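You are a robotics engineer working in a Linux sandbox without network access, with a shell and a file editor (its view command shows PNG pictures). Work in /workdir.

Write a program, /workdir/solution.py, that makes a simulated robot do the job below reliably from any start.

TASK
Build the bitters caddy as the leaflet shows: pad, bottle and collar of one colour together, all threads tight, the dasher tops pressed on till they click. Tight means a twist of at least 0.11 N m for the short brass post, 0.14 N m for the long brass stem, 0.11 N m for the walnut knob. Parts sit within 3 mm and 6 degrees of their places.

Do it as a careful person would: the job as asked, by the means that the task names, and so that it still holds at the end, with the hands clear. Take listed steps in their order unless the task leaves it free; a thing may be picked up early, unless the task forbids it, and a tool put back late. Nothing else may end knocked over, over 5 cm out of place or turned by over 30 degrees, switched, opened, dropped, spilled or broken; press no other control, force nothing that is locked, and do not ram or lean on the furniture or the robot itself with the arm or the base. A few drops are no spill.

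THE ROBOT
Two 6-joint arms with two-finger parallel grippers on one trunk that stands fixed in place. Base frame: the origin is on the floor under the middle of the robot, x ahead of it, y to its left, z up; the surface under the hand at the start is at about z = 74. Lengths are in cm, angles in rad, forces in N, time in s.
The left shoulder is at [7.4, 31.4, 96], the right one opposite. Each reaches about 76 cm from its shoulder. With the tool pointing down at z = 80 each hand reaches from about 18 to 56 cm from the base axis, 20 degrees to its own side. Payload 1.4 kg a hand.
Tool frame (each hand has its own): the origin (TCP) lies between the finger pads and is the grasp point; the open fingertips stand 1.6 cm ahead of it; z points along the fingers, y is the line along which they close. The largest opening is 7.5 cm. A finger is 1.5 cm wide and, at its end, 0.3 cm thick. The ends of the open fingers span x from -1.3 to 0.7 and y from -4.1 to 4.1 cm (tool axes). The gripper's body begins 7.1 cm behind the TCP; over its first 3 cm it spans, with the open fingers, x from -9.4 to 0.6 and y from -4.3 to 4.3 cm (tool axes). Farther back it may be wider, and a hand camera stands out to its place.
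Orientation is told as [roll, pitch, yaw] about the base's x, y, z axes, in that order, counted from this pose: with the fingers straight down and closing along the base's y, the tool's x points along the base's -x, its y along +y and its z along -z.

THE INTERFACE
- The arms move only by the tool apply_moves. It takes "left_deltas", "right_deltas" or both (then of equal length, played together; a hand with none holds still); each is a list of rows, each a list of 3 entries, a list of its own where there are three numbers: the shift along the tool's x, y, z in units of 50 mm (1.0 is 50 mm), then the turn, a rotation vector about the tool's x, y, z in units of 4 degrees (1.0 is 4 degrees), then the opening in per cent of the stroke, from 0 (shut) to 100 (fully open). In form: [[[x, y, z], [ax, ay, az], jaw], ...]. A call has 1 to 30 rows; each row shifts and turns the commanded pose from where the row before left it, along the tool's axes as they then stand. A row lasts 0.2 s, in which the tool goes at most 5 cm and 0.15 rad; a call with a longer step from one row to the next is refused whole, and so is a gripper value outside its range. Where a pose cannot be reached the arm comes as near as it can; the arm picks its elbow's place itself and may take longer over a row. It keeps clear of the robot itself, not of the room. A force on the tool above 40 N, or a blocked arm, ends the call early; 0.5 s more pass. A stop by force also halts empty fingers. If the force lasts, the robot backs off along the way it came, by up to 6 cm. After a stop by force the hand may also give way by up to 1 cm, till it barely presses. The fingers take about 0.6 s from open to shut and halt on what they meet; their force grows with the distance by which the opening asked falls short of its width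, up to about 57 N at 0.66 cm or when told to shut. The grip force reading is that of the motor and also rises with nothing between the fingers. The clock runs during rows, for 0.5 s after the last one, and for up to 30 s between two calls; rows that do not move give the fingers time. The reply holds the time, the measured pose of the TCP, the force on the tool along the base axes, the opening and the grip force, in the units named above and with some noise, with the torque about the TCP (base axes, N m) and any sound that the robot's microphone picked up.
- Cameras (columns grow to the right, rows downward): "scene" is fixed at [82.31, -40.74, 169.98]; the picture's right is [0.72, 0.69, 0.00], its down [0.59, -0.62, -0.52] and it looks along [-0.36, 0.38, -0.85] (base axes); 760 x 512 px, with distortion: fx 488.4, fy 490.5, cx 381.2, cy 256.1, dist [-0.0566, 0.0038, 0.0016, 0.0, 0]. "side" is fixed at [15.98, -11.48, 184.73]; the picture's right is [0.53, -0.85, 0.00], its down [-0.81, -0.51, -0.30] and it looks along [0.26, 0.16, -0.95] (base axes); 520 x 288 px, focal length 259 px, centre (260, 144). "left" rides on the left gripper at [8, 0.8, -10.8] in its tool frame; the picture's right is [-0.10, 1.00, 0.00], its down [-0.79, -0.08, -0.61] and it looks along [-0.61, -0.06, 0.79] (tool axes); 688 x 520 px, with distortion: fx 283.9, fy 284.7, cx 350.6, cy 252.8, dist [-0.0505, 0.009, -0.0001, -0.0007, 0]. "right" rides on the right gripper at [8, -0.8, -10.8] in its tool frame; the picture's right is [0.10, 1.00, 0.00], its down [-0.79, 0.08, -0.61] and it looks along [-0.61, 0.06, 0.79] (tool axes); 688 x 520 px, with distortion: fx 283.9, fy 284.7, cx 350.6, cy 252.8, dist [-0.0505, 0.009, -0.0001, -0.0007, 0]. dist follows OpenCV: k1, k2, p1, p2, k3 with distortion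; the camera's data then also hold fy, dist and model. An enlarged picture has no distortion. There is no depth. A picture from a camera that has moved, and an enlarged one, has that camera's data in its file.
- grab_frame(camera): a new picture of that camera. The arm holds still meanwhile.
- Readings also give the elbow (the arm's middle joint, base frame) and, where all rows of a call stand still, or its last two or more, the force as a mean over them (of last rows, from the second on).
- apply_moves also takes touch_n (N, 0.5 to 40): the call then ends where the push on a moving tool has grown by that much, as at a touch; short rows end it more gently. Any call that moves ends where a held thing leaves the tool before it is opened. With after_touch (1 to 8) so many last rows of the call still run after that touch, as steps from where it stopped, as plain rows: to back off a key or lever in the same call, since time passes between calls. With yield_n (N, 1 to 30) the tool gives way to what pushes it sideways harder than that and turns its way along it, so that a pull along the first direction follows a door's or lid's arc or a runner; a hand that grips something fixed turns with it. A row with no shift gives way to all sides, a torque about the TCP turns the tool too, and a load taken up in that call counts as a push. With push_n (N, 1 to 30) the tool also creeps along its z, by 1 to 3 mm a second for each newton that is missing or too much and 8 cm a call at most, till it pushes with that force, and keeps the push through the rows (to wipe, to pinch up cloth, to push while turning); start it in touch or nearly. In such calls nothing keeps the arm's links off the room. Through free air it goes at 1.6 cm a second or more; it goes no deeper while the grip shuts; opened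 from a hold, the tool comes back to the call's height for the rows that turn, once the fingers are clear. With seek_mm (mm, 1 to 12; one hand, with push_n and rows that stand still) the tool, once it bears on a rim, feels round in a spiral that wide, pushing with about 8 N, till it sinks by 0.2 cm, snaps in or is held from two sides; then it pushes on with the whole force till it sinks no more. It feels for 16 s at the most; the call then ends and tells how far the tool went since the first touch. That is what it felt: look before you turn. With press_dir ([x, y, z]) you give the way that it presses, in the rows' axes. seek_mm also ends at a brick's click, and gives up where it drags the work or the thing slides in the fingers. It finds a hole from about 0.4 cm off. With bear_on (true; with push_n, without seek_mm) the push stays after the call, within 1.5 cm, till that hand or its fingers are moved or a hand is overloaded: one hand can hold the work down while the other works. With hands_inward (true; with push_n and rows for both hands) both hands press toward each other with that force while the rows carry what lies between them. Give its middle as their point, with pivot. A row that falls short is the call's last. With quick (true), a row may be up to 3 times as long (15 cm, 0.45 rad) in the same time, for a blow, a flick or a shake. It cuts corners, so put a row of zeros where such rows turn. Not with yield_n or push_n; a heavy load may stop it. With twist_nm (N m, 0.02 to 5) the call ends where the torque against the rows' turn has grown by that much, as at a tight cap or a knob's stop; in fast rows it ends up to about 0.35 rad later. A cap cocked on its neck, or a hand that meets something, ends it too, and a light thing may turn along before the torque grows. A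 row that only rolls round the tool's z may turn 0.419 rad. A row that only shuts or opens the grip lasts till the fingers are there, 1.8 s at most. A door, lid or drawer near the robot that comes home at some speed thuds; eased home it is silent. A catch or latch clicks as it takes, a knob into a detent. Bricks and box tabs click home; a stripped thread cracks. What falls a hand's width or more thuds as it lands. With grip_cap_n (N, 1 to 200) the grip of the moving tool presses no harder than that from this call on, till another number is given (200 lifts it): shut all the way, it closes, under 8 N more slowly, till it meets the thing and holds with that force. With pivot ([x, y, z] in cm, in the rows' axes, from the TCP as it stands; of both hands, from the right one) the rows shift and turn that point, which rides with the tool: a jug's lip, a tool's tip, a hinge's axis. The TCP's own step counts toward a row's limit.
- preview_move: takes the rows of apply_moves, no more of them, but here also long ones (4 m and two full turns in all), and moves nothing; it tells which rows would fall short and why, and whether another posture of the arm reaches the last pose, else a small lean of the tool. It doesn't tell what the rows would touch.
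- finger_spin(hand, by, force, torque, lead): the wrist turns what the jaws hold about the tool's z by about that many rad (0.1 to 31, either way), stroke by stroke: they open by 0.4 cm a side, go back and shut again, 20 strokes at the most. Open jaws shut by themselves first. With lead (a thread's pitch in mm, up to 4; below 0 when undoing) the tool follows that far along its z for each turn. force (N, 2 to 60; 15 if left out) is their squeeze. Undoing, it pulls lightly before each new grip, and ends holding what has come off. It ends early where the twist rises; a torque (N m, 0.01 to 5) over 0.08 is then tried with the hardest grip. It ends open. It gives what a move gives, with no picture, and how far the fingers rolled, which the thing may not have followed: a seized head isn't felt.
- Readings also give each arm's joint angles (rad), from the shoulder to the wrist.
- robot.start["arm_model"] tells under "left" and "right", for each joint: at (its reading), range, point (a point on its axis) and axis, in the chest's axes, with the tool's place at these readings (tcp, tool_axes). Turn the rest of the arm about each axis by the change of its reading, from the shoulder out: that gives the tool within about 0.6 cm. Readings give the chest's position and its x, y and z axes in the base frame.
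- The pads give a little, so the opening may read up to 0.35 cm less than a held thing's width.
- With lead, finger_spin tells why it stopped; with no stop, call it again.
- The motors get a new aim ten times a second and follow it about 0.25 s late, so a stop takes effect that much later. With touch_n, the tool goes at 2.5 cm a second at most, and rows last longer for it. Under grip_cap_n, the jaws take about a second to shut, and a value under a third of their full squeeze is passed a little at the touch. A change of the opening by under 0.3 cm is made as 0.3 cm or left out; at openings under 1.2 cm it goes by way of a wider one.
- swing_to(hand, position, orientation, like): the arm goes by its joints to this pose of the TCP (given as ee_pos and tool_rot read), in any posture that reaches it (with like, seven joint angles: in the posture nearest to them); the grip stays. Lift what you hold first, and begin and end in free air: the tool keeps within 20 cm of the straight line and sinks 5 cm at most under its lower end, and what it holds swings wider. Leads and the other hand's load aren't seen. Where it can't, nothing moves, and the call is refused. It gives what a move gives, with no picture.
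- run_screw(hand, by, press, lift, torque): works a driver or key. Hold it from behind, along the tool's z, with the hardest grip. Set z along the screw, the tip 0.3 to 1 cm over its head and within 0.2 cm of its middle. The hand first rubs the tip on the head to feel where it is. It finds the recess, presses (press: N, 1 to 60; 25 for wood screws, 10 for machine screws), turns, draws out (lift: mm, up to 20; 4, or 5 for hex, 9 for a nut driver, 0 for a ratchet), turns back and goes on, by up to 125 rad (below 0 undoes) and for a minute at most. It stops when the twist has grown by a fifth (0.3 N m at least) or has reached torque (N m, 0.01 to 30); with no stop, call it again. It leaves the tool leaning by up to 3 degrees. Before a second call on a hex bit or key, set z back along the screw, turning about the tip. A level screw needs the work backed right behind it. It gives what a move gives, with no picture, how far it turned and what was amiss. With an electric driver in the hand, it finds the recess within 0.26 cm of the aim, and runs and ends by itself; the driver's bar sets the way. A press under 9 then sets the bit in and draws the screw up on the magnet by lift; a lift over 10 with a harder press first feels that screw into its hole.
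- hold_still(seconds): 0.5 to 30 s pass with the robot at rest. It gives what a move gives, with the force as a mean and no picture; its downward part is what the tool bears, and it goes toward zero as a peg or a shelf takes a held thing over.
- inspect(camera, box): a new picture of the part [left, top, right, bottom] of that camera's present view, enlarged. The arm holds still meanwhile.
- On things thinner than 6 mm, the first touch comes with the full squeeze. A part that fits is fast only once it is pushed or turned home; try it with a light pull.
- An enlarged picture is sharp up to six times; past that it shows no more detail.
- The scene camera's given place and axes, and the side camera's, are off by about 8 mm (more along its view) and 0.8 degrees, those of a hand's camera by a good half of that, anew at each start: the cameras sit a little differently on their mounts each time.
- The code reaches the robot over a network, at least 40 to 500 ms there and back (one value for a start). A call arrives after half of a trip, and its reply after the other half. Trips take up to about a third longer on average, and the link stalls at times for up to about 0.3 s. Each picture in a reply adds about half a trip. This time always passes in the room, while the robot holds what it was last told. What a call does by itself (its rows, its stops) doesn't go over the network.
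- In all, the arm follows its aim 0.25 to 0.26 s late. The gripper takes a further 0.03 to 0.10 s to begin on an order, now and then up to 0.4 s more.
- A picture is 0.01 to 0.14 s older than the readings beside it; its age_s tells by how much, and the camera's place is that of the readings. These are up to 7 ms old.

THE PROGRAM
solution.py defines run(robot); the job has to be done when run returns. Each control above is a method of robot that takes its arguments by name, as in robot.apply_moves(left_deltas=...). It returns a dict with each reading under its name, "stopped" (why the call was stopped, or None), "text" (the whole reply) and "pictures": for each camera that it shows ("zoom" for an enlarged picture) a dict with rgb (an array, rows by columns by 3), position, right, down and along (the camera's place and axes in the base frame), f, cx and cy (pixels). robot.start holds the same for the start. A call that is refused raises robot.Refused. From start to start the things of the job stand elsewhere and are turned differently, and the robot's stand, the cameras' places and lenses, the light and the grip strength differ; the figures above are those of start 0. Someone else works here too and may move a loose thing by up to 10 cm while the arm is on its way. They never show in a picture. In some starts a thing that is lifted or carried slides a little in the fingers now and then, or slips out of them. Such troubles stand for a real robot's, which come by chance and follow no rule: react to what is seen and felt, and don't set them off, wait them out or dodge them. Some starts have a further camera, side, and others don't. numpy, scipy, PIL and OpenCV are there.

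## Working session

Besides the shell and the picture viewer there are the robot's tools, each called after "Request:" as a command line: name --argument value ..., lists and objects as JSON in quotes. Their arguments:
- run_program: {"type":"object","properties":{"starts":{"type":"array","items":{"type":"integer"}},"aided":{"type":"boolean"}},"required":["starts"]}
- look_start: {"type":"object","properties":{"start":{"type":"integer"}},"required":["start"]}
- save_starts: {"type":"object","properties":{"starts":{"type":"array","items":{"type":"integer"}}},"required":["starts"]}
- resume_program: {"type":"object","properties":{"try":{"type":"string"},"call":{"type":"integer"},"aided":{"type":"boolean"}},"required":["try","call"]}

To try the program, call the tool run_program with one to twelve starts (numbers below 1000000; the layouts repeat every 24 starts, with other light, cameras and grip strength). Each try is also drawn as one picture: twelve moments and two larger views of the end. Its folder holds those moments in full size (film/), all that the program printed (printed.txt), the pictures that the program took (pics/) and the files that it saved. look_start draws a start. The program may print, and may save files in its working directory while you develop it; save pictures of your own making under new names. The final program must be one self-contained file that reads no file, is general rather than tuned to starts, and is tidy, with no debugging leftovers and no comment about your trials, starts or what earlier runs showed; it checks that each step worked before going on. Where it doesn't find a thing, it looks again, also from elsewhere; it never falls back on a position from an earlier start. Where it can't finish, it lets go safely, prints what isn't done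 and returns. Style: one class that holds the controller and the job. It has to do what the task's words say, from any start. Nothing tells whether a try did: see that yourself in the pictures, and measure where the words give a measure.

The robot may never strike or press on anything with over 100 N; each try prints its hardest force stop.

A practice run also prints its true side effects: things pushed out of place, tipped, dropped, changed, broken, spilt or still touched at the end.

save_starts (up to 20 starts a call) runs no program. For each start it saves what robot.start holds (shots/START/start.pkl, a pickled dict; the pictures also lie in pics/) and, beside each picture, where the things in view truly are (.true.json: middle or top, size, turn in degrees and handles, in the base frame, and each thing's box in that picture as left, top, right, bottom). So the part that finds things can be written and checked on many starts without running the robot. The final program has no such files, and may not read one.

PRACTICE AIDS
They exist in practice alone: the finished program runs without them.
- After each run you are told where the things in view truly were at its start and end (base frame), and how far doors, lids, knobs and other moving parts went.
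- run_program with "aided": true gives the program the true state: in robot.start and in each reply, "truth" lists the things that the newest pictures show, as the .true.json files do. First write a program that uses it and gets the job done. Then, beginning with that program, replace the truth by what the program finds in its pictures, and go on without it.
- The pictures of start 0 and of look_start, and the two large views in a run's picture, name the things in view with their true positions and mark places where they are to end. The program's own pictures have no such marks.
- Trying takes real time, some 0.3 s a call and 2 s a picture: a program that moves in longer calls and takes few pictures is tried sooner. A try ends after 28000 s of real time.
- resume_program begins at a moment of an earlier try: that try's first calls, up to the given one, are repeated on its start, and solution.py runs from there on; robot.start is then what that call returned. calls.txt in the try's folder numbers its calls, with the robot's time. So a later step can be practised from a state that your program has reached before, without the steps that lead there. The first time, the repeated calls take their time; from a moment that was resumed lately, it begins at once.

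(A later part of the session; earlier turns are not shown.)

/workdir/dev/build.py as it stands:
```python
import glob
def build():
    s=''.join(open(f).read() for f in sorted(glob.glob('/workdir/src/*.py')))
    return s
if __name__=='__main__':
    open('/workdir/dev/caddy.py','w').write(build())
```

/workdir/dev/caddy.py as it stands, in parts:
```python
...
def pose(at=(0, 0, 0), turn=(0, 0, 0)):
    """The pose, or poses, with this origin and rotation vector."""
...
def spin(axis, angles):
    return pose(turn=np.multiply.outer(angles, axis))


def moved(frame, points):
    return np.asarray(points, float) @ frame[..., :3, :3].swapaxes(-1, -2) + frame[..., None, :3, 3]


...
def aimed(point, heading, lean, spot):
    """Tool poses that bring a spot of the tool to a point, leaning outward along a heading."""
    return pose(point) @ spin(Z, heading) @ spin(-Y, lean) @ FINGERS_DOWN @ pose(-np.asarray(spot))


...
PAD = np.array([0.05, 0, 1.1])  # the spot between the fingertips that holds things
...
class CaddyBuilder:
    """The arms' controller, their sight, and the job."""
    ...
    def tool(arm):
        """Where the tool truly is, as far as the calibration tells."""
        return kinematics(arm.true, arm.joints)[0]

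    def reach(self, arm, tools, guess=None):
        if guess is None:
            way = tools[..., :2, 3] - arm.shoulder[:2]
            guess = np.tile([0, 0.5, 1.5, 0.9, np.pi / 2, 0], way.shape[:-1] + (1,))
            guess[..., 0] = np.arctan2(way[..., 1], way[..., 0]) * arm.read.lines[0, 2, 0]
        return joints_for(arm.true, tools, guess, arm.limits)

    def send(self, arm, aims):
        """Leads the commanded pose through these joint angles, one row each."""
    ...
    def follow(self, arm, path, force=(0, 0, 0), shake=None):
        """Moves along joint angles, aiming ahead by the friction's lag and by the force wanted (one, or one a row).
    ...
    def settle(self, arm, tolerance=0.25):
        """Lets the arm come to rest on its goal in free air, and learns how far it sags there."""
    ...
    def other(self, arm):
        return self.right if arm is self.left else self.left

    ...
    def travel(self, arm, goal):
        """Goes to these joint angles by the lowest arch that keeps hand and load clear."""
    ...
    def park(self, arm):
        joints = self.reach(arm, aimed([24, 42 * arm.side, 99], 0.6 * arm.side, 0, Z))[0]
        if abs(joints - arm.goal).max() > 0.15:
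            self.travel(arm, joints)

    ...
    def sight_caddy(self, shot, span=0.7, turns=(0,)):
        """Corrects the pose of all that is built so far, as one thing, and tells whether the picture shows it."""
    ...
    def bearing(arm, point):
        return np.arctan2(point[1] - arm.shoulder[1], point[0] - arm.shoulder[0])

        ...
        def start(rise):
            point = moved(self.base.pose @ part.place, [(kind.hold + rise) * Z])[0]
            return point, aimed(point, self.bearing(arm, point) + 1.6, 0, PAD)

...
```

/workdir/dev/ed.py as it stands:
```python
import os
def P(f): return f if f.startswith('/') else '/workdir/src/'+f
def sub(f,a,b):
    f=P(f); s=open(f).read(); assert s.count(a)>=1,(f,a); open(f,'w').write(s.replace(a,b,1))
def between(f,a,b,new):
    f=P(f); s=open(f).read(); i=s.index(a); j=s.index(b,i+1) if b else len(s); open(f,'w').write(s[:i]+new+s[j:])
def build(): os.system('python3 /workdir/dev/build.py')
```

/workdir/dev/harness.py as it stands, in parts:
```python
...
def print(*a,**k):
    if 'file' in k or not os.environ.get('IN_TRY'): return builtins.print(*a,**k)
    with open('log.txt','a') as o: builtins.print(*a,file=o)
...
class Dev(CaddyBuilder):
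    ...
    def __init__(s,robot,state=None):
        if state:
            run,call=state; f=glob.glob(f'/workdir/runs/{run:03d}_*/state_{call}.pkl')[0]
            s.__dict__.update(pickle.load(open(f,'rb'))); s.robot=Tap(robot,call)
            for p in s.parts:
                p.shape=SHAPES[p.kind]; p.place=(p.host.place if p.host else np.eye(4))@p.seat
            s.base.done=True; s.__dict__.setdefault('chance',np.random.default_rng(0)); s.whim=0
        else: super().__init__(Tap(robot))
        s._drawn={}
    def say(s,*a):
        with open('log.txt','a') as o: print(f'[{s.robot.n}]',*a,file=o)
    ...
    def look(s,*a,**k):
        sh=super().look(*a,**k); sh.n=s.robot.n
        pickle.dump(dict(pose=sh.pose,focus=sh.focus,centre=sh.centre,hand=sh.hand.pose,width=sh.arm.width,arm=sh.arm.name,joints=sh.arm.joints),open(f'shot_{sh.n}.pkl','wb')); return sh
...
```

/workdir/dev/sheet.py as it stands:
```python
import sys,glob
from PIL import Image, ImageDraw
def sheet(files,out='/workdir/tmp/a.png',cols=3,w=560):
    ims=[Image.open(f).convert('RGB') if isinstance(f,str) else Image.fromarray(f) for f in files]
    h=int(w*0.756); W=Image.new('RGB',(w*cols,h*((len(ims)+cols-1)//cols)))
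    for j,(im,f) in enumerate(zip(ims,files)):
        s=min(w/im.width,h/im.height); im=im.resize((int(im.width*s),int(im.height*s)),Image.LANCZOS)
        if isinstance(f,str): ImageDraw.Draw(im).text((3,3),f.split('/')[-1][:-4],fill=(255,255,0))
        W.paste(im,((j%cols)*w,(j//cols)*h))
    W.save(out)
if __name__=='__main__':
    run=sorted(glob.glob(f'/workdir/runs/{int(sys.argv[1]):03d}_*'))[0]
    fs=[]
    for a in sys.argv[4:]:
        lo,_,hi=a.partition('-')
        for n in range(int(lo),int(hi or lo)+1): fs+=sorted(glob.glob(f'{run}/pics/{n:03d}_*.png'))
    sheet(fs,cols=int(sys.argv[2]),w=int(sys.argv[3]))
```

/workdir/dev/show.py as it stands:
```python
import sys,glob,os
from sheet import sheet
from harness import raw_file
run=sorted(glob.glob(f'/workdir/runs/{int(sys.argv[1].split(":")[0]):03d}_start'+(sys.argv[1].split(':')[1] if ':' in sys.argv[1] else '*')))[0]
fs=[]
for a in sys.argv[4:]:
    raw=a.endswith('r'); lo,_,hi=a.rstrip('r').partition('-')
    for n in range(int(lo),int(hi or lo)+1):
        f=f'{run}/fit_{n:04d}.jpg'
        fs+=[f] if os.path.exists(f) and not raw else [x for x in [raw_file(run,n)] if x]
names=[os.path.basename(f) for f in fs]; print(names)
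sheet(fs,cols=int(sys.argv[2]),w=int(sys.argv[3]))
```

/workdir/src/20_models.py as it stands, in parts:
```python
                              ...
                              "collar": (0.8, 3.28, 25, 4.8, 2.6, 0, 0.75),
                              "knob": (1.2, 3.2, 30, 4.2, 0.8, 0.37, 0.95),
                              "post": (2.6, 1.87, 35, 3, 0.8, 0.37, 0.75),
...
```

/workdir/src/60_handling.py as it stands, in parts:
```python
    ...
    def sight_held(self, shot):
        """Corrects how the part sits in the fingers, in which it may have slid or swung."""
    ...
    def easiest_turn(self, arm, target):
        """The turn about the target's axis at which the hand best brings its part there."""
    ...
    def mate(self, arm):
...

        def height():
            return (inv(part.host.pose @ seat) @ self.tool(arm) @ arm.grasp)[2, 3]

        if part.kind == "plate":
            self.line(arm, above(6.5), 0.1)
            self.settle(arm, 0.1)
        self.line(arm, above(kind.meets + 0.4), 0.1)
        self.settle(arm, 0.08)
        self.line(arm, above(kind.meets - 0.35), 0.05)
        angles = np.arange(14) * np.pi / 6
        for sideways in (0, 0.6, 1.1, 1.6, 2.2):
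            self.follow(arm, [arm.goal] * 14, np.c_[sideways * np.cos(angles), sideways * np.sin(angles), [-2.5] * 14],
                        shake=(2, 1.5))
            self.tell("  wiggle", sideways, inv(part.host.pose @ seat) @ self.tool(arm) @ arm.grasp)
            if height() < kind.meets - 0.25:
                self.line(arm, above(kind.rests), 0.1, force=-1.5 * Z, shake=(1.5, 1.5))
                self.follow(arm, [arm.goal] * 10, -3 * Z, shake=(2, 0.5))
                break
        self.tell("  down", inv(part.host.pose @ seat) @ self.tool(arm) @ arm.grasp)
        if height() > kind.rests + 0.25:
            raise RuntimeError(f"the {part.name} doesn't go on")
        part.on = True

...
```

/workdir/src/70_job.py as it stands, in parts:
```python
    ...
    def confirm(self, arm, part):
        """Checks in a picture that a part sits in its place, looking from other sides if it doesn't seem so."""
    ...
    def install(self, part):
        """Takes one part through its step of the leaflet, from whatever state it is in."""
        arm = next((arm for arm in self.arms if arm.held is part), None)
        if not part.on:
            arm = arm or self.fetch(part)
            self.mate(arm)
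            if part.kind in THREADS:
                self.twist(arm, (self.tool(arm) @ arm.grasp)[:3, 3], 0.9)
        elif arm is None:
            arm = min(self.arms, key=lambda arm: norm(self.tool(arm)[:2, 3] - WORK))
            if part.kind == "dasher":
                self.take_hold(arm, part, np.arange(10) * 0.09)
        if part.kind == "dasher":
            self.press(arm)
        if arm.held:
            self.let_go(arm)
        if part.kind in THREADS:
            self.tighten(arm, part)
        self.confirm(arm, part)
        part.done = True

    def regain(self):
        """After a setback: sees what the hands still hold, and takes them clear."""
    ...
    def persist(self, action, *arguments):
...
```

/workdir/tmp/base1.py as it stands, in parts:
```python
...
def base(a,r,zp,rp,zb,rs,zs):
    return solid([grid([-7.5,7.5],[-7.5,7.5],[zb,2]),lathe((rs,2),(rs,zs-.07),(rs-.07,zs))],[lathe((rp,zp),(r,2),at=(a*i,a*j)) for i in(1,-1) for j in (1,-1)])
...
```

```bash
cd /workdir/runs && l(){ echo "## $1"; awk -v a=$2 -v b=$3 '{n=substr($1,2,length($1)-2)+0} n>=a && n<=b' 025_start$1/log.txt | grep -v "wiggle 0.6\|wiggle 1.1\|wiggle 1.6\|=====\| down " | cut -c1-170; }; l 84 400 555; l 89 405 530
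```

```text
## 84
[400]     caddy True 0.45 [-0.03 -0.06 -0.01 -0.04  0.04 -0.16]
[400]     saw orange bottle True 1.08 [-0.02  0.05 -0.09 -0.23 -0.39 -0.21]
[400]   confirm [ -0.05   0.04  -0.01   0.18  -0.33 -15.28]
[400] install plate
[403]   hold [ 58.6 -35.7  76.8] tilt 15 q [-0.13  1.09  1.    0.75  1.52 -0.08]
[408]     saw plate True 1.07 [ 0.09  0.03  0.05 -0.16 -0.37  0.2 ]
[408]     saw brass stem True 1.07 [-0.01  0.22  0.42  0.08 -0.19  0.15]
[408]   hold [ 58.7 -35.7  76.9] tilt 15 q [-0.13  1.08  1.01  0.74  1.52 -0.08]
[413]     saw plate True 1.02 [-0.01 -0.05  0.   -0.08  0.   -0.05]
[423]     held 0.99 [ 0.01  0.01  0.01 -0.17 -0.11 -0.08] grasp [   0.4    0.     2.3 -119.3 -118.8   16.2]
[423]     caddy True 0.62 [ 0.04  0.24 -0.11  0.06 -0.17  0.  ]
[433]   wiggle 0 [-0.03 -0.06  2.67 -0.44 -0.18  0.08]
[437]   wiggle 2.2 [-0.19 -0.18  2.68 -0.76  0.22  0.03]
[437] SETBACK the plate doesn't go on
[438] install plate
[442]     held 1.0 [ 0.    0.   -0.   -0.13  0.07  0.03] grasp [   0.4    0.     2.3 -119.3 -118.8   16.4]
[442]     caddy True 0.66 [ 0.03 -0.03 -0.01  0.12 -0.02 -0.08]
[454]   wiggle 0 [-0.03 -0.09  2.63 -0.49 -0.12  0.09]
[458]   wiggle 2.2 [-0.16 -0.19  2.67 -0.64  0.1   0.26]
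[458] SETBACK the plate doesn't go on
[459] install plate
[463]     held 0.99 [ 0.   -0.   -0.   -0.01  0.08  0.  ] grasp [   0.4    0.     2.3 -119.3 -118.8   16.5]
[463]     caddy True 0.66 [-0.02 -0.    0.01 -0.01  0.03  0.01]
[470]   wiggle 0 [ 0.   -0.12  2.64 -0.56 -0.22  0.22]
[474]   wiggle 2.2 [-0.12 -0.2   2.68 -0.59  0.17  0.05]
[474] SETBACK the plate doesn't go on
[475] install plate
[479]     held 0.99 [ 0.   -0.   -0.   -0.    0.07 -0.  ] grasp [   0.4    0.     2.3 -119.2 -118.7   16.6]
[479]     caddy True 0.65 [ 0.07 -0.02 -0.02 -0.   -0.04 -0.05]
[486]   wiggle 0 [-0.02 -0.1   2.67 -0.74 -0.41  0.43]
[490]   wiggle 2.2 [-0.1  -0.19  2.71 -0.84  0.04  0.31]
[490] SETBACK the plate doesn't go on
[491] install plate
[495]     held 0.99 [ 0.   -0.   -0.   -0.01  0.07 -0.01] grasp [   0.4    0.     2.3 -119.2 -118.7   16.6]
[495]     caddy True 0.64 [-0.02  0.02  0.    0.07  0.01  0.03]
[506]   wiggle 0 [-0.03  0.22  1.79  0.29 -0.14  0.16]
[512]     caddy True 0.55 [-0.1   0.06  0.13  0.1  -0.18 -0.03]
[512]     saw plate True 0.85 [ 0.13  0.01 -0.07  0.32 -0.19  0.05]
[512]   confirm [  0.05  -0.1    0.02   0.05  -0.12 179.94]
[512] install brass stem
[513]   hold [ 62.4 -47.7  81. ] tilt 36 q [-0.34  0.97  1.14  0.36  1.49 -0.04]
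[517]     saw brass stem True 1.03 [-0.08 -0.03  0.   -0.39  0.09  3.39]
[517]   hold [ 62.4 -47.7  81. ] tilt 36 q [-0.34  0.97  1.15  0.36  1.46 -0.09]
[521]     saw brass stem True 0.99 [-0.06  0.01  0.03 -0.05 -0.21 -0.68]
[531]     held 0.92 [-0.01 -0.    0.04  0.05  0.95 -0.05] grasp [   3.3   -0.     5.7  -18.7 -141.8    6.2]
[531]     caddy True 0.56 [ 0.07 -0.04 -0.03 -0.21  0.08 -0.3 ]
[539]     held 1.05 [ 0.01  0.   -0.03  0.12 -0.96 -0.11] grasp [   3.3    0.     5.6  -18.9 -142.7    5.8]
[539]     caddy True 0.51 [0.15 0.01 0.22 0.06 0.26 0.58]
[543]     held 1.05 [-0.    0.    0.   -0.   -0.11 -0.01] grasp [   3.3    0.     5.6  -18.9 -142.8    5.8]
[543]     caddy True 0.5 [-0.05 -0.08  0.02 -0.09  0.05 -0.11]
[548]     held 1.03 [ 0.    0.   -0.01 -0.04 -0.08  0.02] grasp [   3.3    0.     5.6  -18.9 -142.9    5.9]
[548]     caddy True 0.49 [ 0.09  0.12 -0.    0.13 -0.06 -0.06]
[555]     held 1.05 [-0.    0.    0.   -0.06  0.05  0.03] grasp [   3.3    0.     5.6  -18.9 -142.9    5.9]
[555]     caddy True 0.5 [-0.01 -0.06 -0.08  0.1   0.02  0.01]
[555] SETBACK the brass stem doesn't come to rest over its seat
## 89
[405]     caddy True 0.5 [ 0.04  0.04  0.1   0.24  0.16 -0.12]
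[405]     saw plate True 0.91 [ 0.15 -0.04 -0.12  0.05 -0.79 -0.02]
[405]   confirm [   0.08    0.05    0.13   -0.12    0.39 -179.78]
[405] install brass stem
[406]   hold [ 61.7 -27.1  81. ] tilt 31 q [ 0.04  0.96  1.14  0.53  1.45 -0.23]
[410]     saw brass stem True 1.07 [-0.03  0.16 -0.25 -0.57  0.33 -0.26]
[410]   hold [ 61.7 -26.9  80.8] tilt 30 q [ 0.04  0.97  1.13  0.53  1.46 -0.22]
[416]     saw brass stem True 0.99 [-0.01  0.02  0.02  0.05 -0.08  2.76]
[427]     held 0.87 [ 0.    0.09 -0.05 -0.01  1.18  0.01] grasp [   2.8    0.1    5.8   19.5 -146.8   -5.7]
[427]     caddy True 0.49 [-0.03  0.16 -0.11  0.18 -0.63 -0.4 ]
[433]     held 1.0 [ 0.01 -0.02 -0.06  0.26 -0.93 -0.16] grasp [   2.8    0.1    5.7   19.6 -147.8   -6. ]
[433]     caddy True 0.39 [ 0.03 -0.2   0.27 -1.16 -0.07  0.7 ]
[440]     held 0.99 [-0.   -0.01 -0.01  0.02 -0.17 -0.01] grasp [   2.8    0.1    5.7   19.6 -148.    -6. ]
[440]     caddy True 0.53 [ 0.04  0.04  0.17  1.07  0.22 -0.14]
[447]     held 1.0 [ 0.   -0.    0.    0.01  0.04 -0.01] grasp [   2.8    0.1    5.7   19.6 -147.9   -6. ]
[447]     caddy True 0.53 [ 0.08 -0.04  0.03  0.08  0.01 -0.09]
[454]     held 1.0 [-0.    0.    0.   -0.01  0.04  0.  ] grasp [   2.8    0.1    5.7   19.6 -147.9   -6. ]
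[454]     caddy True 0.52 [-0.07  0.05 -0.04 -0.03 -0.03  0.07]
[454] SETBACK the brass stem doesn't come to rest over its seat
[455] install brass stem
[461]     held 0.91 [ 0.    0.01  0.05 -0.14  1.11  0.09] grasp [   2.8    0.1    5.8   19.5 -146.8   -6. ]
[461]     caddy True 0.49 [-0.09  0.14 -0.41 -0.25  0.06 -0.41]
[466]   wiggle 0 [ 0.12 -0.05  0.88  0.   -0.71  0.02]
[470]   wiggle 2.2 [ 0.18 -0.15  0.91 -0.09 -0.73 -0.04]
[470] SETBACK the brass stem doesn't go on
[471] install brass stem
[476]     held 1.0 [ 0.   -0.01 -0.05  0.05 -0.8  -0.03] grasp [   2.9    0.1    5.7   19.6 -147.6   -5.9]
[476]     caddy True 0.51 [ 0.15 -0.08  0.04  0.22  0.03  0.26]
[480]   wiggle 0 [ 0.09 -0.07  0.89  0.41 -0.55  0.29]
[484]   wiggle 2.2 [ 0.18 -0.12  0.89  0.33 -0.63  0.23]
[484] SETBACK the brass stem doesn't go on
[485] install brass stem
[490]     held 0.99 [ 0.01  0.01  0.02 -0.01  0.38  0.01] grasp [   2.9    0.1    5.7   19.5 -147.2   -6. ]
[490]     caddy True 0.5 [-0.09  0.14 -0.06  0.22 -0.03 -0.15]
[496]   wiggle 0 [ 0.13  0.02  0.95  0.19 -0.6   0.11]
[500]   wiggle 2.2 [ 0.34 -0.12  0.95  0.03 -1.12  0.22]
[500] SETBACK the brass stem doesn't go on
[501] install brass stem
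[505]     held 0.95 [ 0.02  0.01  0.02 -0.03  0.78  0.03] grasp [   2.9    0.1    5.8   19.4 -146.4   -6. ]
[505]     caddy True 0.49 [-0.06  0.02  0.   -0.05 -0.12 -0.23]
[510]   wiggle 0 [ 0.19  0.04  0.89  0.   -0.74  0.14]
[514]   wiggle 2.2 [ 0.38 -0.13  0.95 -0.05 -0.93  0.08]
[514] SETBACK the brass stem doesn't go on
[515] install brass stem
[519]     held 0.86 [ 0.02 -0.01 -0.03  0.    0.02 -0.  ] grasp [   2.9    0.1    5.7   19.4 -146.4   -6. ]
[519]     caddy True 0.46 [-0.11 -0.08  0.02 -0.19  0.09 -0.02]
[524]   wiggle 0 [ 0.05  0.02  0.47 -0.03 -0.34  0.19]
```

```bash
cd /workdir/runs && sed -n 105,113p 025_start73/calls.txt | cut -c1-300; ls 025_start73 | grep -v "^fit_\|^shot_\|^state_"
```

```text
105 271.4 s apply_moves
106 274.2 s apply_moves
107 275.6 s apply_moves
108 276.8 s swing_to
109 283.6 s apply_moves
110 284.8 s apply_moves
111 286.0 s apply_moves
112 287.1 s apply_moves
113 291.5 s apply_moves
calls.txt
film
film.png
log.txt
pics
printed.txt
solution.py
trace.txt
```

```bash
cd /workdir && cat > dev/downs.py <<'E'
import sys,glob,re,numpy as np,collections
D=collections.defaultdict(list)
for f in sorted(sum([glob.glob(f'/workdir/runs/{int(r):03d}_*/log.txt') for r in sys.argv[1:]],[])):
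    kind=None; w=0
    for l in open(f):
        if '] install ' in l: kind=l.split()[-1]; w=0
        if ' wiggle ' in l: w+=1
        if '  down [' in l:
            v=[float(x) for x in l.split('down [')[1].split(']')[0].split()]
            D[kind].append((f.split('/')[-2][9:],w,*v[:3])); w=0
for k,v in D.items():
    print(k,' '.join(f'{s}:{w}({x*10:.1f},{y*10:.1f},{z*10:.1f})' for s,w,x,y,z in v))
E
python3 dev/downs.py 24 25
```

```text
post 50:1(0.8,-0.4,3.0) 58:1(1.3,-0.4,3.2) 65:1(-1.6,0.4,2.2) 73:5(-2.3,-0.1,2.4) 74:1(1.8,0.8,2.8) 82:1(2.1,0.5,2.6) 84:1(-1.1,-1.8,1.3) 89:1(-0.5,-1.2,2.1) 92:1(-2.1,-1.2,1.1)
bottle 50:1(1.0,1.6,-0.3) 50:1(1.1,0.8,-0.3) 50:1(0.0,1.4,-0.3) 50:1(-2.3,1.2,-0.7) 58:1(-0.1,0.1,-0.2) 58:1(0.0,0.2,0.0) 58:1(-0.1,0.3,0.2) 58:1(-0.4,-0.5,0.8) 65:1(1.0,-0.5,0.0) 65:1(0.0,0.2,0.1) 65:1(-0.6,0.6,-0.1) 65:1(-0.2,0.1,-0.3) 73:1(0.2,0.1,-0.6) 73:1(-0.2,-0.4,-0.5) 73:1(-0.3,0.2,0.0) 73:1(-0.4,-0.2,0.6) 74:1(1.1,-0.2,0.6) 74:1(0.9,0.4,0.3) 74:1(-0.1,0.6,0.1) 74:1(1.2,-0.1,0.3) 82:1(1.1,0.7,-0.6) 82:1(-0.3,-0.4,0.4) 82:1(-0.2,0.0,0.3) 82:1(-0.2,-0.8,0.9) 84:1(-0.1,0.4,0.1) 84:1(-1.4,0.9,0.0) 84:1(-0.8,0.1,0.6) 84:1(-0.2,0.5,0.8) 89:1(0.2,1.1,-0.3) 89:1(-0.3,-1.1,0.0) 89:1(0.6,0.4,0.1) 89:1(-1.1,-0.6,0.3) 92:1(0.9,0.3,-1.0) 92:1(-0.1,0.9,-0.4) 92:1(0.3,1.3,-0.2) 92:1(-0.4,1.6,-0.3)
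plate 58:1(2.9,-0.3,0.8) 65:1(-0.0,1.9,-0.2) 73:5(1.9,-1.4,28.6) 73:1(-1.2,0.1,2.2) 74:5(1.6,-1.7,28.1) 74:5(1.9,-1.4,28.3) 74:5(2.1,-1.2,28.0) 74:1(-1.8,0.8,1.8) 82:1(-0.9,0.8,1.8) 84:5(-1.9,-1.8,26.8) 84:5(-1.6,-1.9,26.7) 84:5(-1.2,-2.0,26.8) 84:5(-1.0,-1.9,27.1) 84:1(0.1,2.1,0.7) 89:1(-1.9,1.0,2.1) 92:5(-1.4,-1.8,28.0) 92:1(0.2,1.9,1.6)
stem 58:1(3.3,0.1,2.7) 65:1(2.0,1.6,2.8) 73:1(1.9,0.7,4.2) 74:1(2.2,0.2,3.2) 82:1(0.9,-0.4,3.8) 84:1(0.7,-1.3,2.1) 89:5(1.8,-1.5,9.1) 89:5(1.8,-1.2,8.9) 89:5(3.4,-1.2,9.5) 89:5(3.8,-1.3,9.5) 89:1(1.2,1.1,4.5) 92:1(1.3,1.1,3.6)
collar 58:1(-0.2,-0.4,-0.6) 58:1(-0.2,-0.6,-1.0) 58:1(-1.1,-1.4,-0.7) 58:1(-0.6,0.1,0.1) 73:1(-0.3,-0.5,-0.2) 73:1(-1.1,-0.9,0.2) 73:1(-1.0,0.5,0.3) 73:1(1.3,0.7,-0.5) 74:1(-0.4,-1.3,-0.5) 74:1(0.2,-0.7,-0.6) 74:5(1.1,3.8,25.4) 74:1(-1.0,-0.4,-0.5) 74:1(0.3,-2.0,-1.6) 82:1(0.1,-0.3,-0.5) 82:1(-0.5,-1.3,-0.1) 82:1(-0.4,-0.4,0.5) 82:1(-0.2,0.4,-0.3) 84:1(-0.8,-0.1,0.4) 84:1(0.1,0.2,-0.6) 84:1(-0.9,0.3,-0.6) 84:1(-1.3,-0.3,-0.3) 89:1(0.1,0.3,-0.9) 92:1(-0.4,-1.0,-0.5) 92:1(-0.3,0.1,-1.4) 92:1(0.2,0.4,-0.4) 92:1(-0.1,0.2,-0.6)
dasher 58:1(0.9,0.6,0.2) 58:1(-0.1,0.3,-0.2) 58:1(0.1,-0.8,0.7) 58:1(-0.5,-0.2,0.8) 73:1(1.5,1.2,-1.1) 73:1(-0.0,0.1,0.7) 73:1(-0.2,-0.2,0.3) 73:1(0.7,0.4,1.3) 74:1(-0.1,-0.3,0.4) 74:1(-0.1,0.3,0.7) 74:1(0.9,-0.7,-0.4) 74:1(0.7,0.5,-0.9) 82:1(1.2,-1.9,0.5) 82:5(2.6,-3.5,11.6) 82:1(0.2,-0.5,0.2) 82:1(0.8,0.6,-0.1) 82:1(0.2,-1.1,-0.5) 84:1(1.0,0.2,-1.0) 84:1(-0.2,-0.3,-0.3) 84:5(-5.4,0.5,10.9) 84:1(0.4,1.4,-0.2) 84:1(0.1,-0.4,-0.1) 92:1(1.4,0.8,-0.4) 92:1(0.5,1.6,-0.2) 92:1(0.3,0.0,-0.2) 92:1(0.4,-0.3,-0.6)
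knob 58:5(0.4,-1.3,9.8) 58:5(0.8,-1.1,8.1) 58:5(0.5,-0.8,7.6) 58:5(0.7,-2.0,8.0) 58:5(0.8,-0.7,8.3) 73:5(0.3,-0.8,7.7) 73:5(0.4,-1.6,7.6) 73:5(0.5,-0.9,7.2) 73:5(-1.1,-0.1,9.1) 73:5(-0.8,-1.0,8.3) 74:5(0.0,-0.9,6.3) 74:5(-0.6,-1.7,6.6) 74:5(0.5,-0.9,6.8) 74:5(-0.1,-1.0,7.4) 74:5(0.6,-1.7,6.8) 74:5(0.2,-1.1,7.5) 74:5(0.3,-1.0,7.3) 82:5(-0.5,-0.7,6.6) 82:5(0.9,-0.9,6.2) 84:5(-1.7,-0.0,7.4) 84:5(-1.5,-0.6,7.9) 84:5(-2.1,0.1,8.0) 84:5(-1.8,-0.4,7.9) 84:5(-2.1,0.0,8.6) 84:5(-1.0,0.8,8.7) 84:5(-1.5,0.8,8.8) 92:5(-0.3,-0.8,7.6) 92:5(0.3,-0.8,7.0) 92:5(0.0,-0.8,7.0) 92:5(0.3,-1.1,7.5) 92:5(-0.2,-0.2,7.6) 92:5(0.3,-0.7,7.4) 92:5(0.5,-1.7,7.0)
```

```bash
cd /workdir/dev && python3 show.py 25:84 3 640 423 495 531 539 543 548
```

```text
['fit_0423.jpg', 'fit_0495.jpg', 'fit_0531.jpg', 'fit_0539.jpg', 'fit_0543.jpg', 'fit_0548.jpg']
```

View /workdir/tmp/a.png

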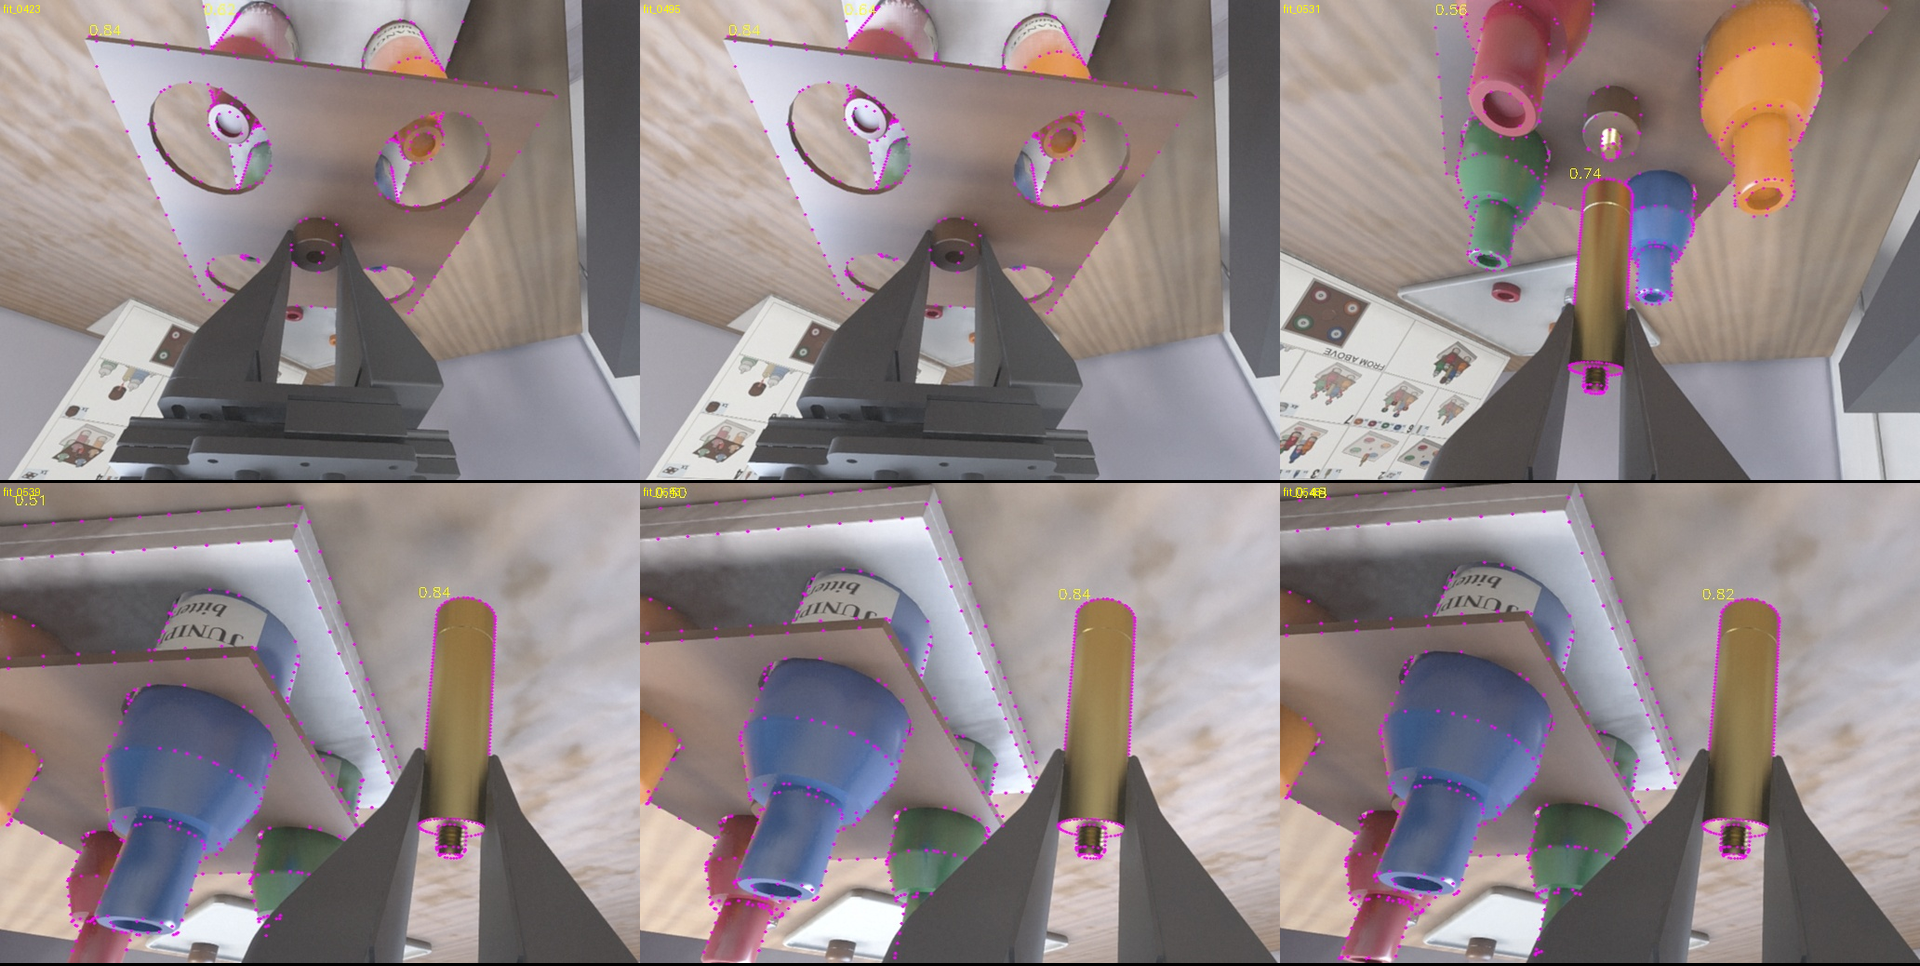

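```bash
cd /workdir && cat >> dev/harness.py <<'E'
import copy
def _probe(s,arm,seat,label):
    part=arm.held; keep=(arm.grasp,[(p,p.pose) for p in s.parts])
    def off():
        A=part.host.pose@seat; B=s.tool(arm)@arm.grasp; b=s.bearing(arm,A[:3,3]); d=spin(Z,-b)[:3,:3]@(B[:3,3]-A[:3,3]); return (d*10).round(1)
    T=s.tool(arm); b=s.bearing(arm,T[:3,3]); hd=np.arctan2(-T[1,0],-T[0,0])-b
    o=off()
    if s.PROBE:
        shown=np.vstack([moved(s.tool(arm)@arm.grasp,part.shape.cloud),moved(part.host.pose@seat,[-2*Z])]); shot=s.look(arm,shown,3)
        CaddyBuilder.sight_held(s,shot); o1=off(); CaddyBuilder.sight_caddy(s,shot); o2=off()
        s.say('PROBE',label,part.kind,arm.name,'heading',round(np.degrees((hd+np.pi)%(2*np.pi)-np.pi)),'fk',o,'held',o1,'caddy',o2,round(s._s,2),round(s._sure,2))
    else: s.say('PROBE',label,part.kind,arm.name,'heading',round(np.degrees((hd+np.pi)%(2*np.pi)-np.pi)),'fk',o)
    arm.grasp=keep[0]
    for p,T in keep[1]: p.pose=T
Dev.probe=_probe; Dev.PROBE=False
E
sed -i 's/run,call=state; f=glob.glob(f.\/workdir\/runs\/{run:03d}_\*\/state_{call}.pkl.)\[0\]/run,start,call=state; f=f"\/workdir\/runs\/{run:03d}_start{start}\/state_{call}.pkl"/' dev/harness.py && grep -n "run,start,call" dev/harness.py
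cat > tmp/e.py <<'E'
import sys; sys.path.insert(0,'/workdir/dev')
from ed import *
sub('60_handling.py','''        self.settle(arm, 0.08)
''','''        self.settle(arm, 0.08)
        self.probe(arm, seat, "near")
''')
sub('60_handling.py','''        self.tell("  down", inv(part.host.pose @ seat) @ self.tool(arm) @ arm.grasp)
''','''        self.probe(arm, seat, "down")
''')
build()
E
python3 tmp/e.py
cat > tmp/t.py <<'E'
import sys; sys.path.insert(0,'/workdir/dev')
from harness import *
class R: start={}; Refused=Exception
for st,call in ((84,555),(89,454),(73,504),(92,505)):
    d=Dev(R,(25,st,call)); del os.environ['IN_TRY']
    arm=d.right; print(st,arm.goal,arm.joints,arm.limits.T.round(2).tolist())
    part=arm.held; seat=part.seat@d.easiest_turn(arm,part.host.pose@part.seat)
    for h in (0,3,4.5):
        T=part.host.pose@seat@pose(h*Z)@inv(arm.grasp); print(h,d.reach(arm,T))
E
python3 tmp/t.py
```

```text
34:            run,start,call=state; f=f"/workdir/runs/{run:03d}_start{start}/state_{call}.pkl"
84 [1.017 1.145 0.6   1.456 1.947 1.979] [1.017 1.13  0.614 1.452 1.945 1.98 ] [[-2.5, 2.94], [-1.46, 1.98], [0.6, 2.97], [-1.46, 1.46], [0.11, 3.03], [-1.98, 1.98]]
0 (array([ 0.845,  0.124,  2.177,  0.195,  1.385, -0.167]), np.True_)
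3 (array([ 0.845,  0.072,  2.102,  0.322,  1.384, -0.167]), np.True_)
4.5 (array([ 0.845,  0.052,  2.06 ,  0.384,  1.384, -0.167]), np.True_)
89 [0.999 1.062 0.6   1.456 1.994 1.979] [1.    1.061 0.608 1.452 1.995 1.983] [[-2.5, 2.94], [-1.46, 1.98], [0.6, 2.97], [-1.46, 1.46], [0.11, 3.03], [-1.98, 1.98]]
0 (array([ 0.819,  0.265,  1.975,  0.4  ,  1.352, -0.376]), np.True_)
3 (array([ 0.819,  0.221,  1.902,  0.516,  1.352, -0.376]), np.True_)
4.5 (array([ 0.819,  0.204,  1.861,  0.575,  1.352, -0.376]), np.True_)
73 [0.979 1.114 0.636 1.438 1.907 1.981] [0.979 1.114 0.636 1.438 1.907 1.981] [[-2.5, 2.94], [-1.46, 1.98], [0.6, 2.97], [-1.46, 1.46], [0.11, 3.03], [-1.98, 1.98]]
0 (array([ 0.836,  0.24 ,  2.02 ,  0.328,  1.413, -0.23 ]), np.True_)
3 (array([ 0.837,  0.195,  1.947,  0.446,  1.413, -0.23 ]), np.True_)
4.5 (array([ 0.837,  0.177,  1.906,  0.505,  1.413, -0.23 ]), np.True_)
92 [0.974 1.063 0.633 1.454 1.92  1.981] [0.974 1.063 0.633 1.454 1.92  1.981] [[-2.5, 2.94], [-1.46, 1.98], [0.6, 2.97], [-1.46, 1.46], [0.11, 3.03], [-1.98, 1.98]]
0 (array([ 0.833,  0.202,  2.043,  0.302,  1.422, -0.174]), np.True_)
3 (array([ 0.833,  0.158,  1.968,  0.422,  1.422, -0.174]), np.True_)
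4.5 (array([ 0.833,  0.141,  1.926,  0.482,  1.422, -0.174]), np.True_)
```

```bash
cd /workdir && cat >> dev/harness.py <<'E'
def resumed(robot,*cands):
    def miss(c):
        r=pickle.load(open(f"/workdir/runs/{c[0]:03d}_start{c[1]}/state_{c[2]}.pkl",'rb'))['reply']
        return abs(r['time']-robot.start['time'])*.05+sum(norm(np.subtract(r[k],robot.start[k])) for k in('left_ee_pos','right_ee_pos'))
    c=min(cands,key=miss); d=Dev(robot,c); d.say('resumed',c,miss(c)); return d
def go_on(d,count=99):
    try:
        for part in [p for p in d.parts if not p.done][:count]: d.persist(d.install,part)
    except Exception: d.say(traceback.format_exc()); builtins.print(traceback.format_exc()[-300:])
E
cat > tmp/e.py <<'E'
import sys; sys.path.insert(0,'/workdir/dev')
from ed import *
sub('70_job.py','''        self.confirm(arm, part)
        part.done = True
''','''        self.confirm(arm, part)
        turned = inv(self.base.pose @ part.place) @ part.pose
        part.place, part.done = part.place @ spin(Z, np.arctan2(turned[1, 0], turned[0, 0])), True
''')
sub('20_models.py','"knob": (1.2, 3.2, 30, 4.2, 0.8, 0.37, 0.95)','"knob": (1.1, 3.2, 30, 4.2, 0.8, 0.75, 0.95)')
build()
E
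python3 tmp/e.py
sed -i 's/p.shape=SHAPES\[p.kind\]; p.place=(p.host.place if p.host else np.eye(4))@p.seat/p.shape=SHAPES[p.kind]/' dev/harness.py
cat > solution.py <<'E'
import sys; sys.path.insert(0,'/workdir/dev')
from harness import *
def run(robot):
    d=resumed(robot,(25,84,400),(25,74,338),(25,92,411),(25,82,84)); d.PROBE=True
    for p in [p for p in d.parts if not p.done][:2 if d.robot.n>100 else 1]: d.persist(d.install,p)
E
```

```text
(no output)
```

Request:
resume_program --try "025_start84" --call 400

```text
start 84: the program ran to its end; ended at 1625 s after 170 calls; force stops 0; side effects: none; picture: runs/026_start84/film.png
truly, at the start (base frame, cm): marble caddy base middle [46.8, -1.8, 75.4], turned -15.0 degrees; walnut gallery plate middle [58.3, -36.1, 75.4], turned -90.0 degrees; orange bitters bottle middle [57.6, 28.3, 79.9], turned 34.0 degrees; orange neck collar middle [52.6, 34.5, 75.0], turned -89.0 degrees; red bitters bottle middle [60.9, 40.9, 79.9], turned -89.0 degrees; red neck collar middle [52.9, 22.1, 75.0], turned -89.0 degrees; green bitters bottle middle [61.4, 22.3, 79.9], turned -89.0 degrees; green neck collar middle [52.5, 40.7, 75.0], turned -89.0 degrees; blue bitters bottle middle [61.1, 34.7, 79.9], turned -89.0 degrees; blue neck collar middle [47.9, 29.7, 75.0], turned -85.0 degrees; short brass post middle [53.0, -48.6, 75.4], turned -69.0 degrees; long brass stem middle [62.3, -48.1, 78.4], turned -90.0 degrees; walnut knob middle [46.3, -48.6, 75.8], turned -90.0 degrees; steel dasher top middle [45.5, 38.1, 76.0], turned 37.0 degrees; steel dasher top middle [45.3, 25.0, 76.0], turned -89.0 degrees; steel dasher top middle [33.1, -37.9, 75.5], turned 117.0 degrees
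truly, at the end (base frame, cm): marble caddy base middle [30.4, 0.2, 75.4], turned -41.0 degrees; walnut gallery plate middle [30.3, 0.2, 80.5], turned -43.0 degrees; orange bitters bottle middle [24.6, -0.1, 80.6], turned -21.0 degrees; orange neck collar middle [52.6, 34.5, 75.0], turned -89.0 degrees; red bitters bottle middle [30.7, -5.6, 80.6], turned -149.0 degrees; red neck collar middle [52.9, 22.1, 75.0], turned -89.0 degrees; green bitters bottle middle [36.2, 0.5, 80.6], turned -119.0 degrees; green neck collar middle [52.5, 40.7, 75.0], turned -89.0 degrees; blue bitters bottle middle [30.0, 6.0, 80.6], turned -125.0 degrees; blue neck collar middle [47.9, 29.7, 75.0], turned -85.0 degrees; short brass post middle [30.4, 0.2, 79.1], turned 117.0 degrees; long brass stem middle [30.4, 0.2, 85.3], turned -35.0 degrees; walnut knob middle [46.2, -48.5, 75.8], turned -90.0 degrees; steel dasher top middle [45.5, 38.1, 76.0], turned 37.0 degrees; steel dasher top middle [45.3, 25.0, 76.0], turned -89.0 degrees; steel dasher top middle [33.1, -37.9, 75.5], turned 117.0 degrees
```

Request:
resume_program --try "025_start82" --call 84

```text
start 82: the program ran to its end; ended at 456 s after 111 calls; force stops 0; side effects: none; picture: runs/027_start82/film.png
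truly, at the start (base frame, cm): marble caddy base middle [45.3, 10.0, 75.4], turned -147.0 degrees; walnut gallery plate middle [58.3, -26.1, 75.4], turned -90.0 degrees; orange bitters bottle middle [61.3, 38.3, 79.9], turned -90.0 degrees; orange neck collar middle [50.6, 44.4, 75.0], turned 18.0 degrees; red bitters bottle middle [61.3, 50.7, 79.9], turned -90.0 degrees; red neck collar middle [52.8, 32.1, 75.0], turned -90.0 degrees; green bitters bottle middle [61.3, 32.1, 79.9], turned -90.0 degrees; green neck collar middle [52.8, 50.7, 75.0], turned -90.0 degrees; blue bitters bottle middle [61.3, 44.5, 79.9], turned -90.0 degrees; blue neck collar middle [52.8, 38.3, 75.0], turned -90.0 degrees; short brass post middle [56.8, -38.1, 77.6], turned -90.0 degrees; long brass stem middle [62.3, -38.1, 78.4], turned -90.0 degrees; walnut knob middle [46.3, -38.6, 75.8], turned -90.0 degrees; steel dasher top middle [45.3, 44.5, 76.0], turned -90.0 degrees; steel dasher top middle [45.3, 35.2, 76.0], turned -90.0 degrees; steel dasher top middle [44.9, -28.4, 76.0], turned -116.0 degrees
truly, at the end (base frame, cm): marble caddy base middle [31.1, 0.5, 75.4], turned -133.0 degrees; walnut gallery plate middle [58.3, -26.1, 75.4], turned -90.0 degrees; orange bitters bottle middle [61.3, 38.3, 79.9], turned -90.0 degrees; orange neck collar middle [50.6, 44.4, 75.0], turned 18.0 degrees; red bitters bottle middle [61.3, 50.7, 79.9], turned -90.0 degrees; red neck collar middle [52.8, 32.1, 75.0], turned -90.0 degrees; green bitters bottle middle [61.3, 32.1, 79.9], turned -90.0 degrees; green neck collar middle [52.8, 50.7, 75.0], turned -90.0 degrees; blue bitters bottle middle [61.3, 44.5, 79.9], turned -90.0 degrees; blue neck collar middle [52.8, 38.3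, 75.0], turned -90.0 degrees; short brass post middle [31.1, 0.5, 79.1], turned -15.0 degrees; long brass stem middle [62.3, -38.1, 78.4], turned -90.0 degrees; walnut knob middle [46.3, -38.6, 75.8], turned -90.0 degrees; steel dasher top middle [45.3, 44.5, 76.0], turned -90.0 degrees; steel dasher top middle [45.3, 35.2, 76.0], turned -90.0 degrees; steel dasher top middle [44.9, -28.4, 76.0], turned -116.0 degrees
```

```bash
cd /workdir/runs; grep -hE "PROBE|SETBACK|resumed" 026*/log.txt 027*/log.txt
```

```text
[400] resumed (25, 84, 400) 0.057360679775012864
[430] PROBE near plate right heading -2 fk [ 0.6 -0.5 29.7] held [ 0.7 -0.1 30.1] caddy [ 1.4 -0.4 29.7] 0.89 0.56
[437] PROBE down plate right heading -2 fk [ 2.2 -0.9 26.5] held [ 2.4 -0.8 26.8] caddy [ 3.   0.1 26.5] 0.87 0.53
[437] SETBACK the plate doesn't go on
[447] PROBE near plate right heading -2 fk [ 0.6  0.4 30.2] held [ 0.8  0.8 30.8] caddy [ 1.8  0.7 30.1] 0.91 0.57
[452] PROBE down plate right heading -2 fk [-1.3 -0.1  0.6] held [-1.3  0.4  1. ] caddy [0.  0.2 0.6] 0.56 0.53
[484] PROBE near stem right heading 13 fk [ 0.6 -0.3 12.3] held [ 0.5 -0.  13.1] caddy [ 0.8 -0.1 12.9] 0.89 0.51
[489] PROBE down stem right heading 13 fk [ 0.7 -0.1  2.8] held [-0.4  0.2  3.3] caddy [ 0.5 -0.1  3.3] 0.86 0.5
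[84] resumed (25, 82, 84) 0.0720820393249958
[108] PROBE near post right heading 12 fk [-0.1  0.2 11.4] held [-0.5 -0.5 11.2] caddy [-0.3 -1.1 11.5] 1.14 0.96
[114] PROBE down post right heading 11 fk [1.  1.9 2.7] held [-0.4  0.8  2.6] caddy [1.2 0.6 2.9] 1.07 0.97
```

```bash
cd /workdir && cat > solution.py <<'E'
import sys; sys.path.insert(0,'/workdir/dev')
from harness import *
def run(robot):
    d=Dev(robot)
    for arm in d.arms:
        d.park(d.other(arm))
        for at,lean in (((31,1*arm.side,90),.2),((58,44*arm.side,92),.6)):
            g=d.reach(arm,aimed(at,d.bearing(arm,at),lean,PAD))[0]; d.travel(arm,g)
            rs=[]
            for s in (1,-1,1,-1):
                v=np.array([1,1,-1,1,1,1.])*s
                d.send(arm,[g+v*.012*k for k in (1,2,3,4,4)]); rs.append((g+v*.048-arm.joints)*1e3*[1,1,-1,1,1,1])
            rs=np.array(rs); d.say(arm.name,at[0],'play',((rs[2]-rs[3])/2).round(1),((rs[2]-rs[1])/2).round(1),'sag',((rs[2]+rs[3])/2*[1,1,-1,1,1,1]).round(1))
            for amp in (3.2,5):
                out=[]
                for s in (1,-1):
                    v=np.array([1,1,-1,1,1,1.])*s
                    d.send(arm,[g+v*.048]*2); arm.goal=g; d.follow(arm,[g]*14,shake=(amp,0)); out.append((g-arm.joints)*1e3)
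                d.say('   shake',amp,'half gap',((out[1]-out[0])/2*[1,1,-1,1,1,1]).round(1),'mid',((out[0]+out[1])/2).round(1))
E
```

```text
(no output)
```

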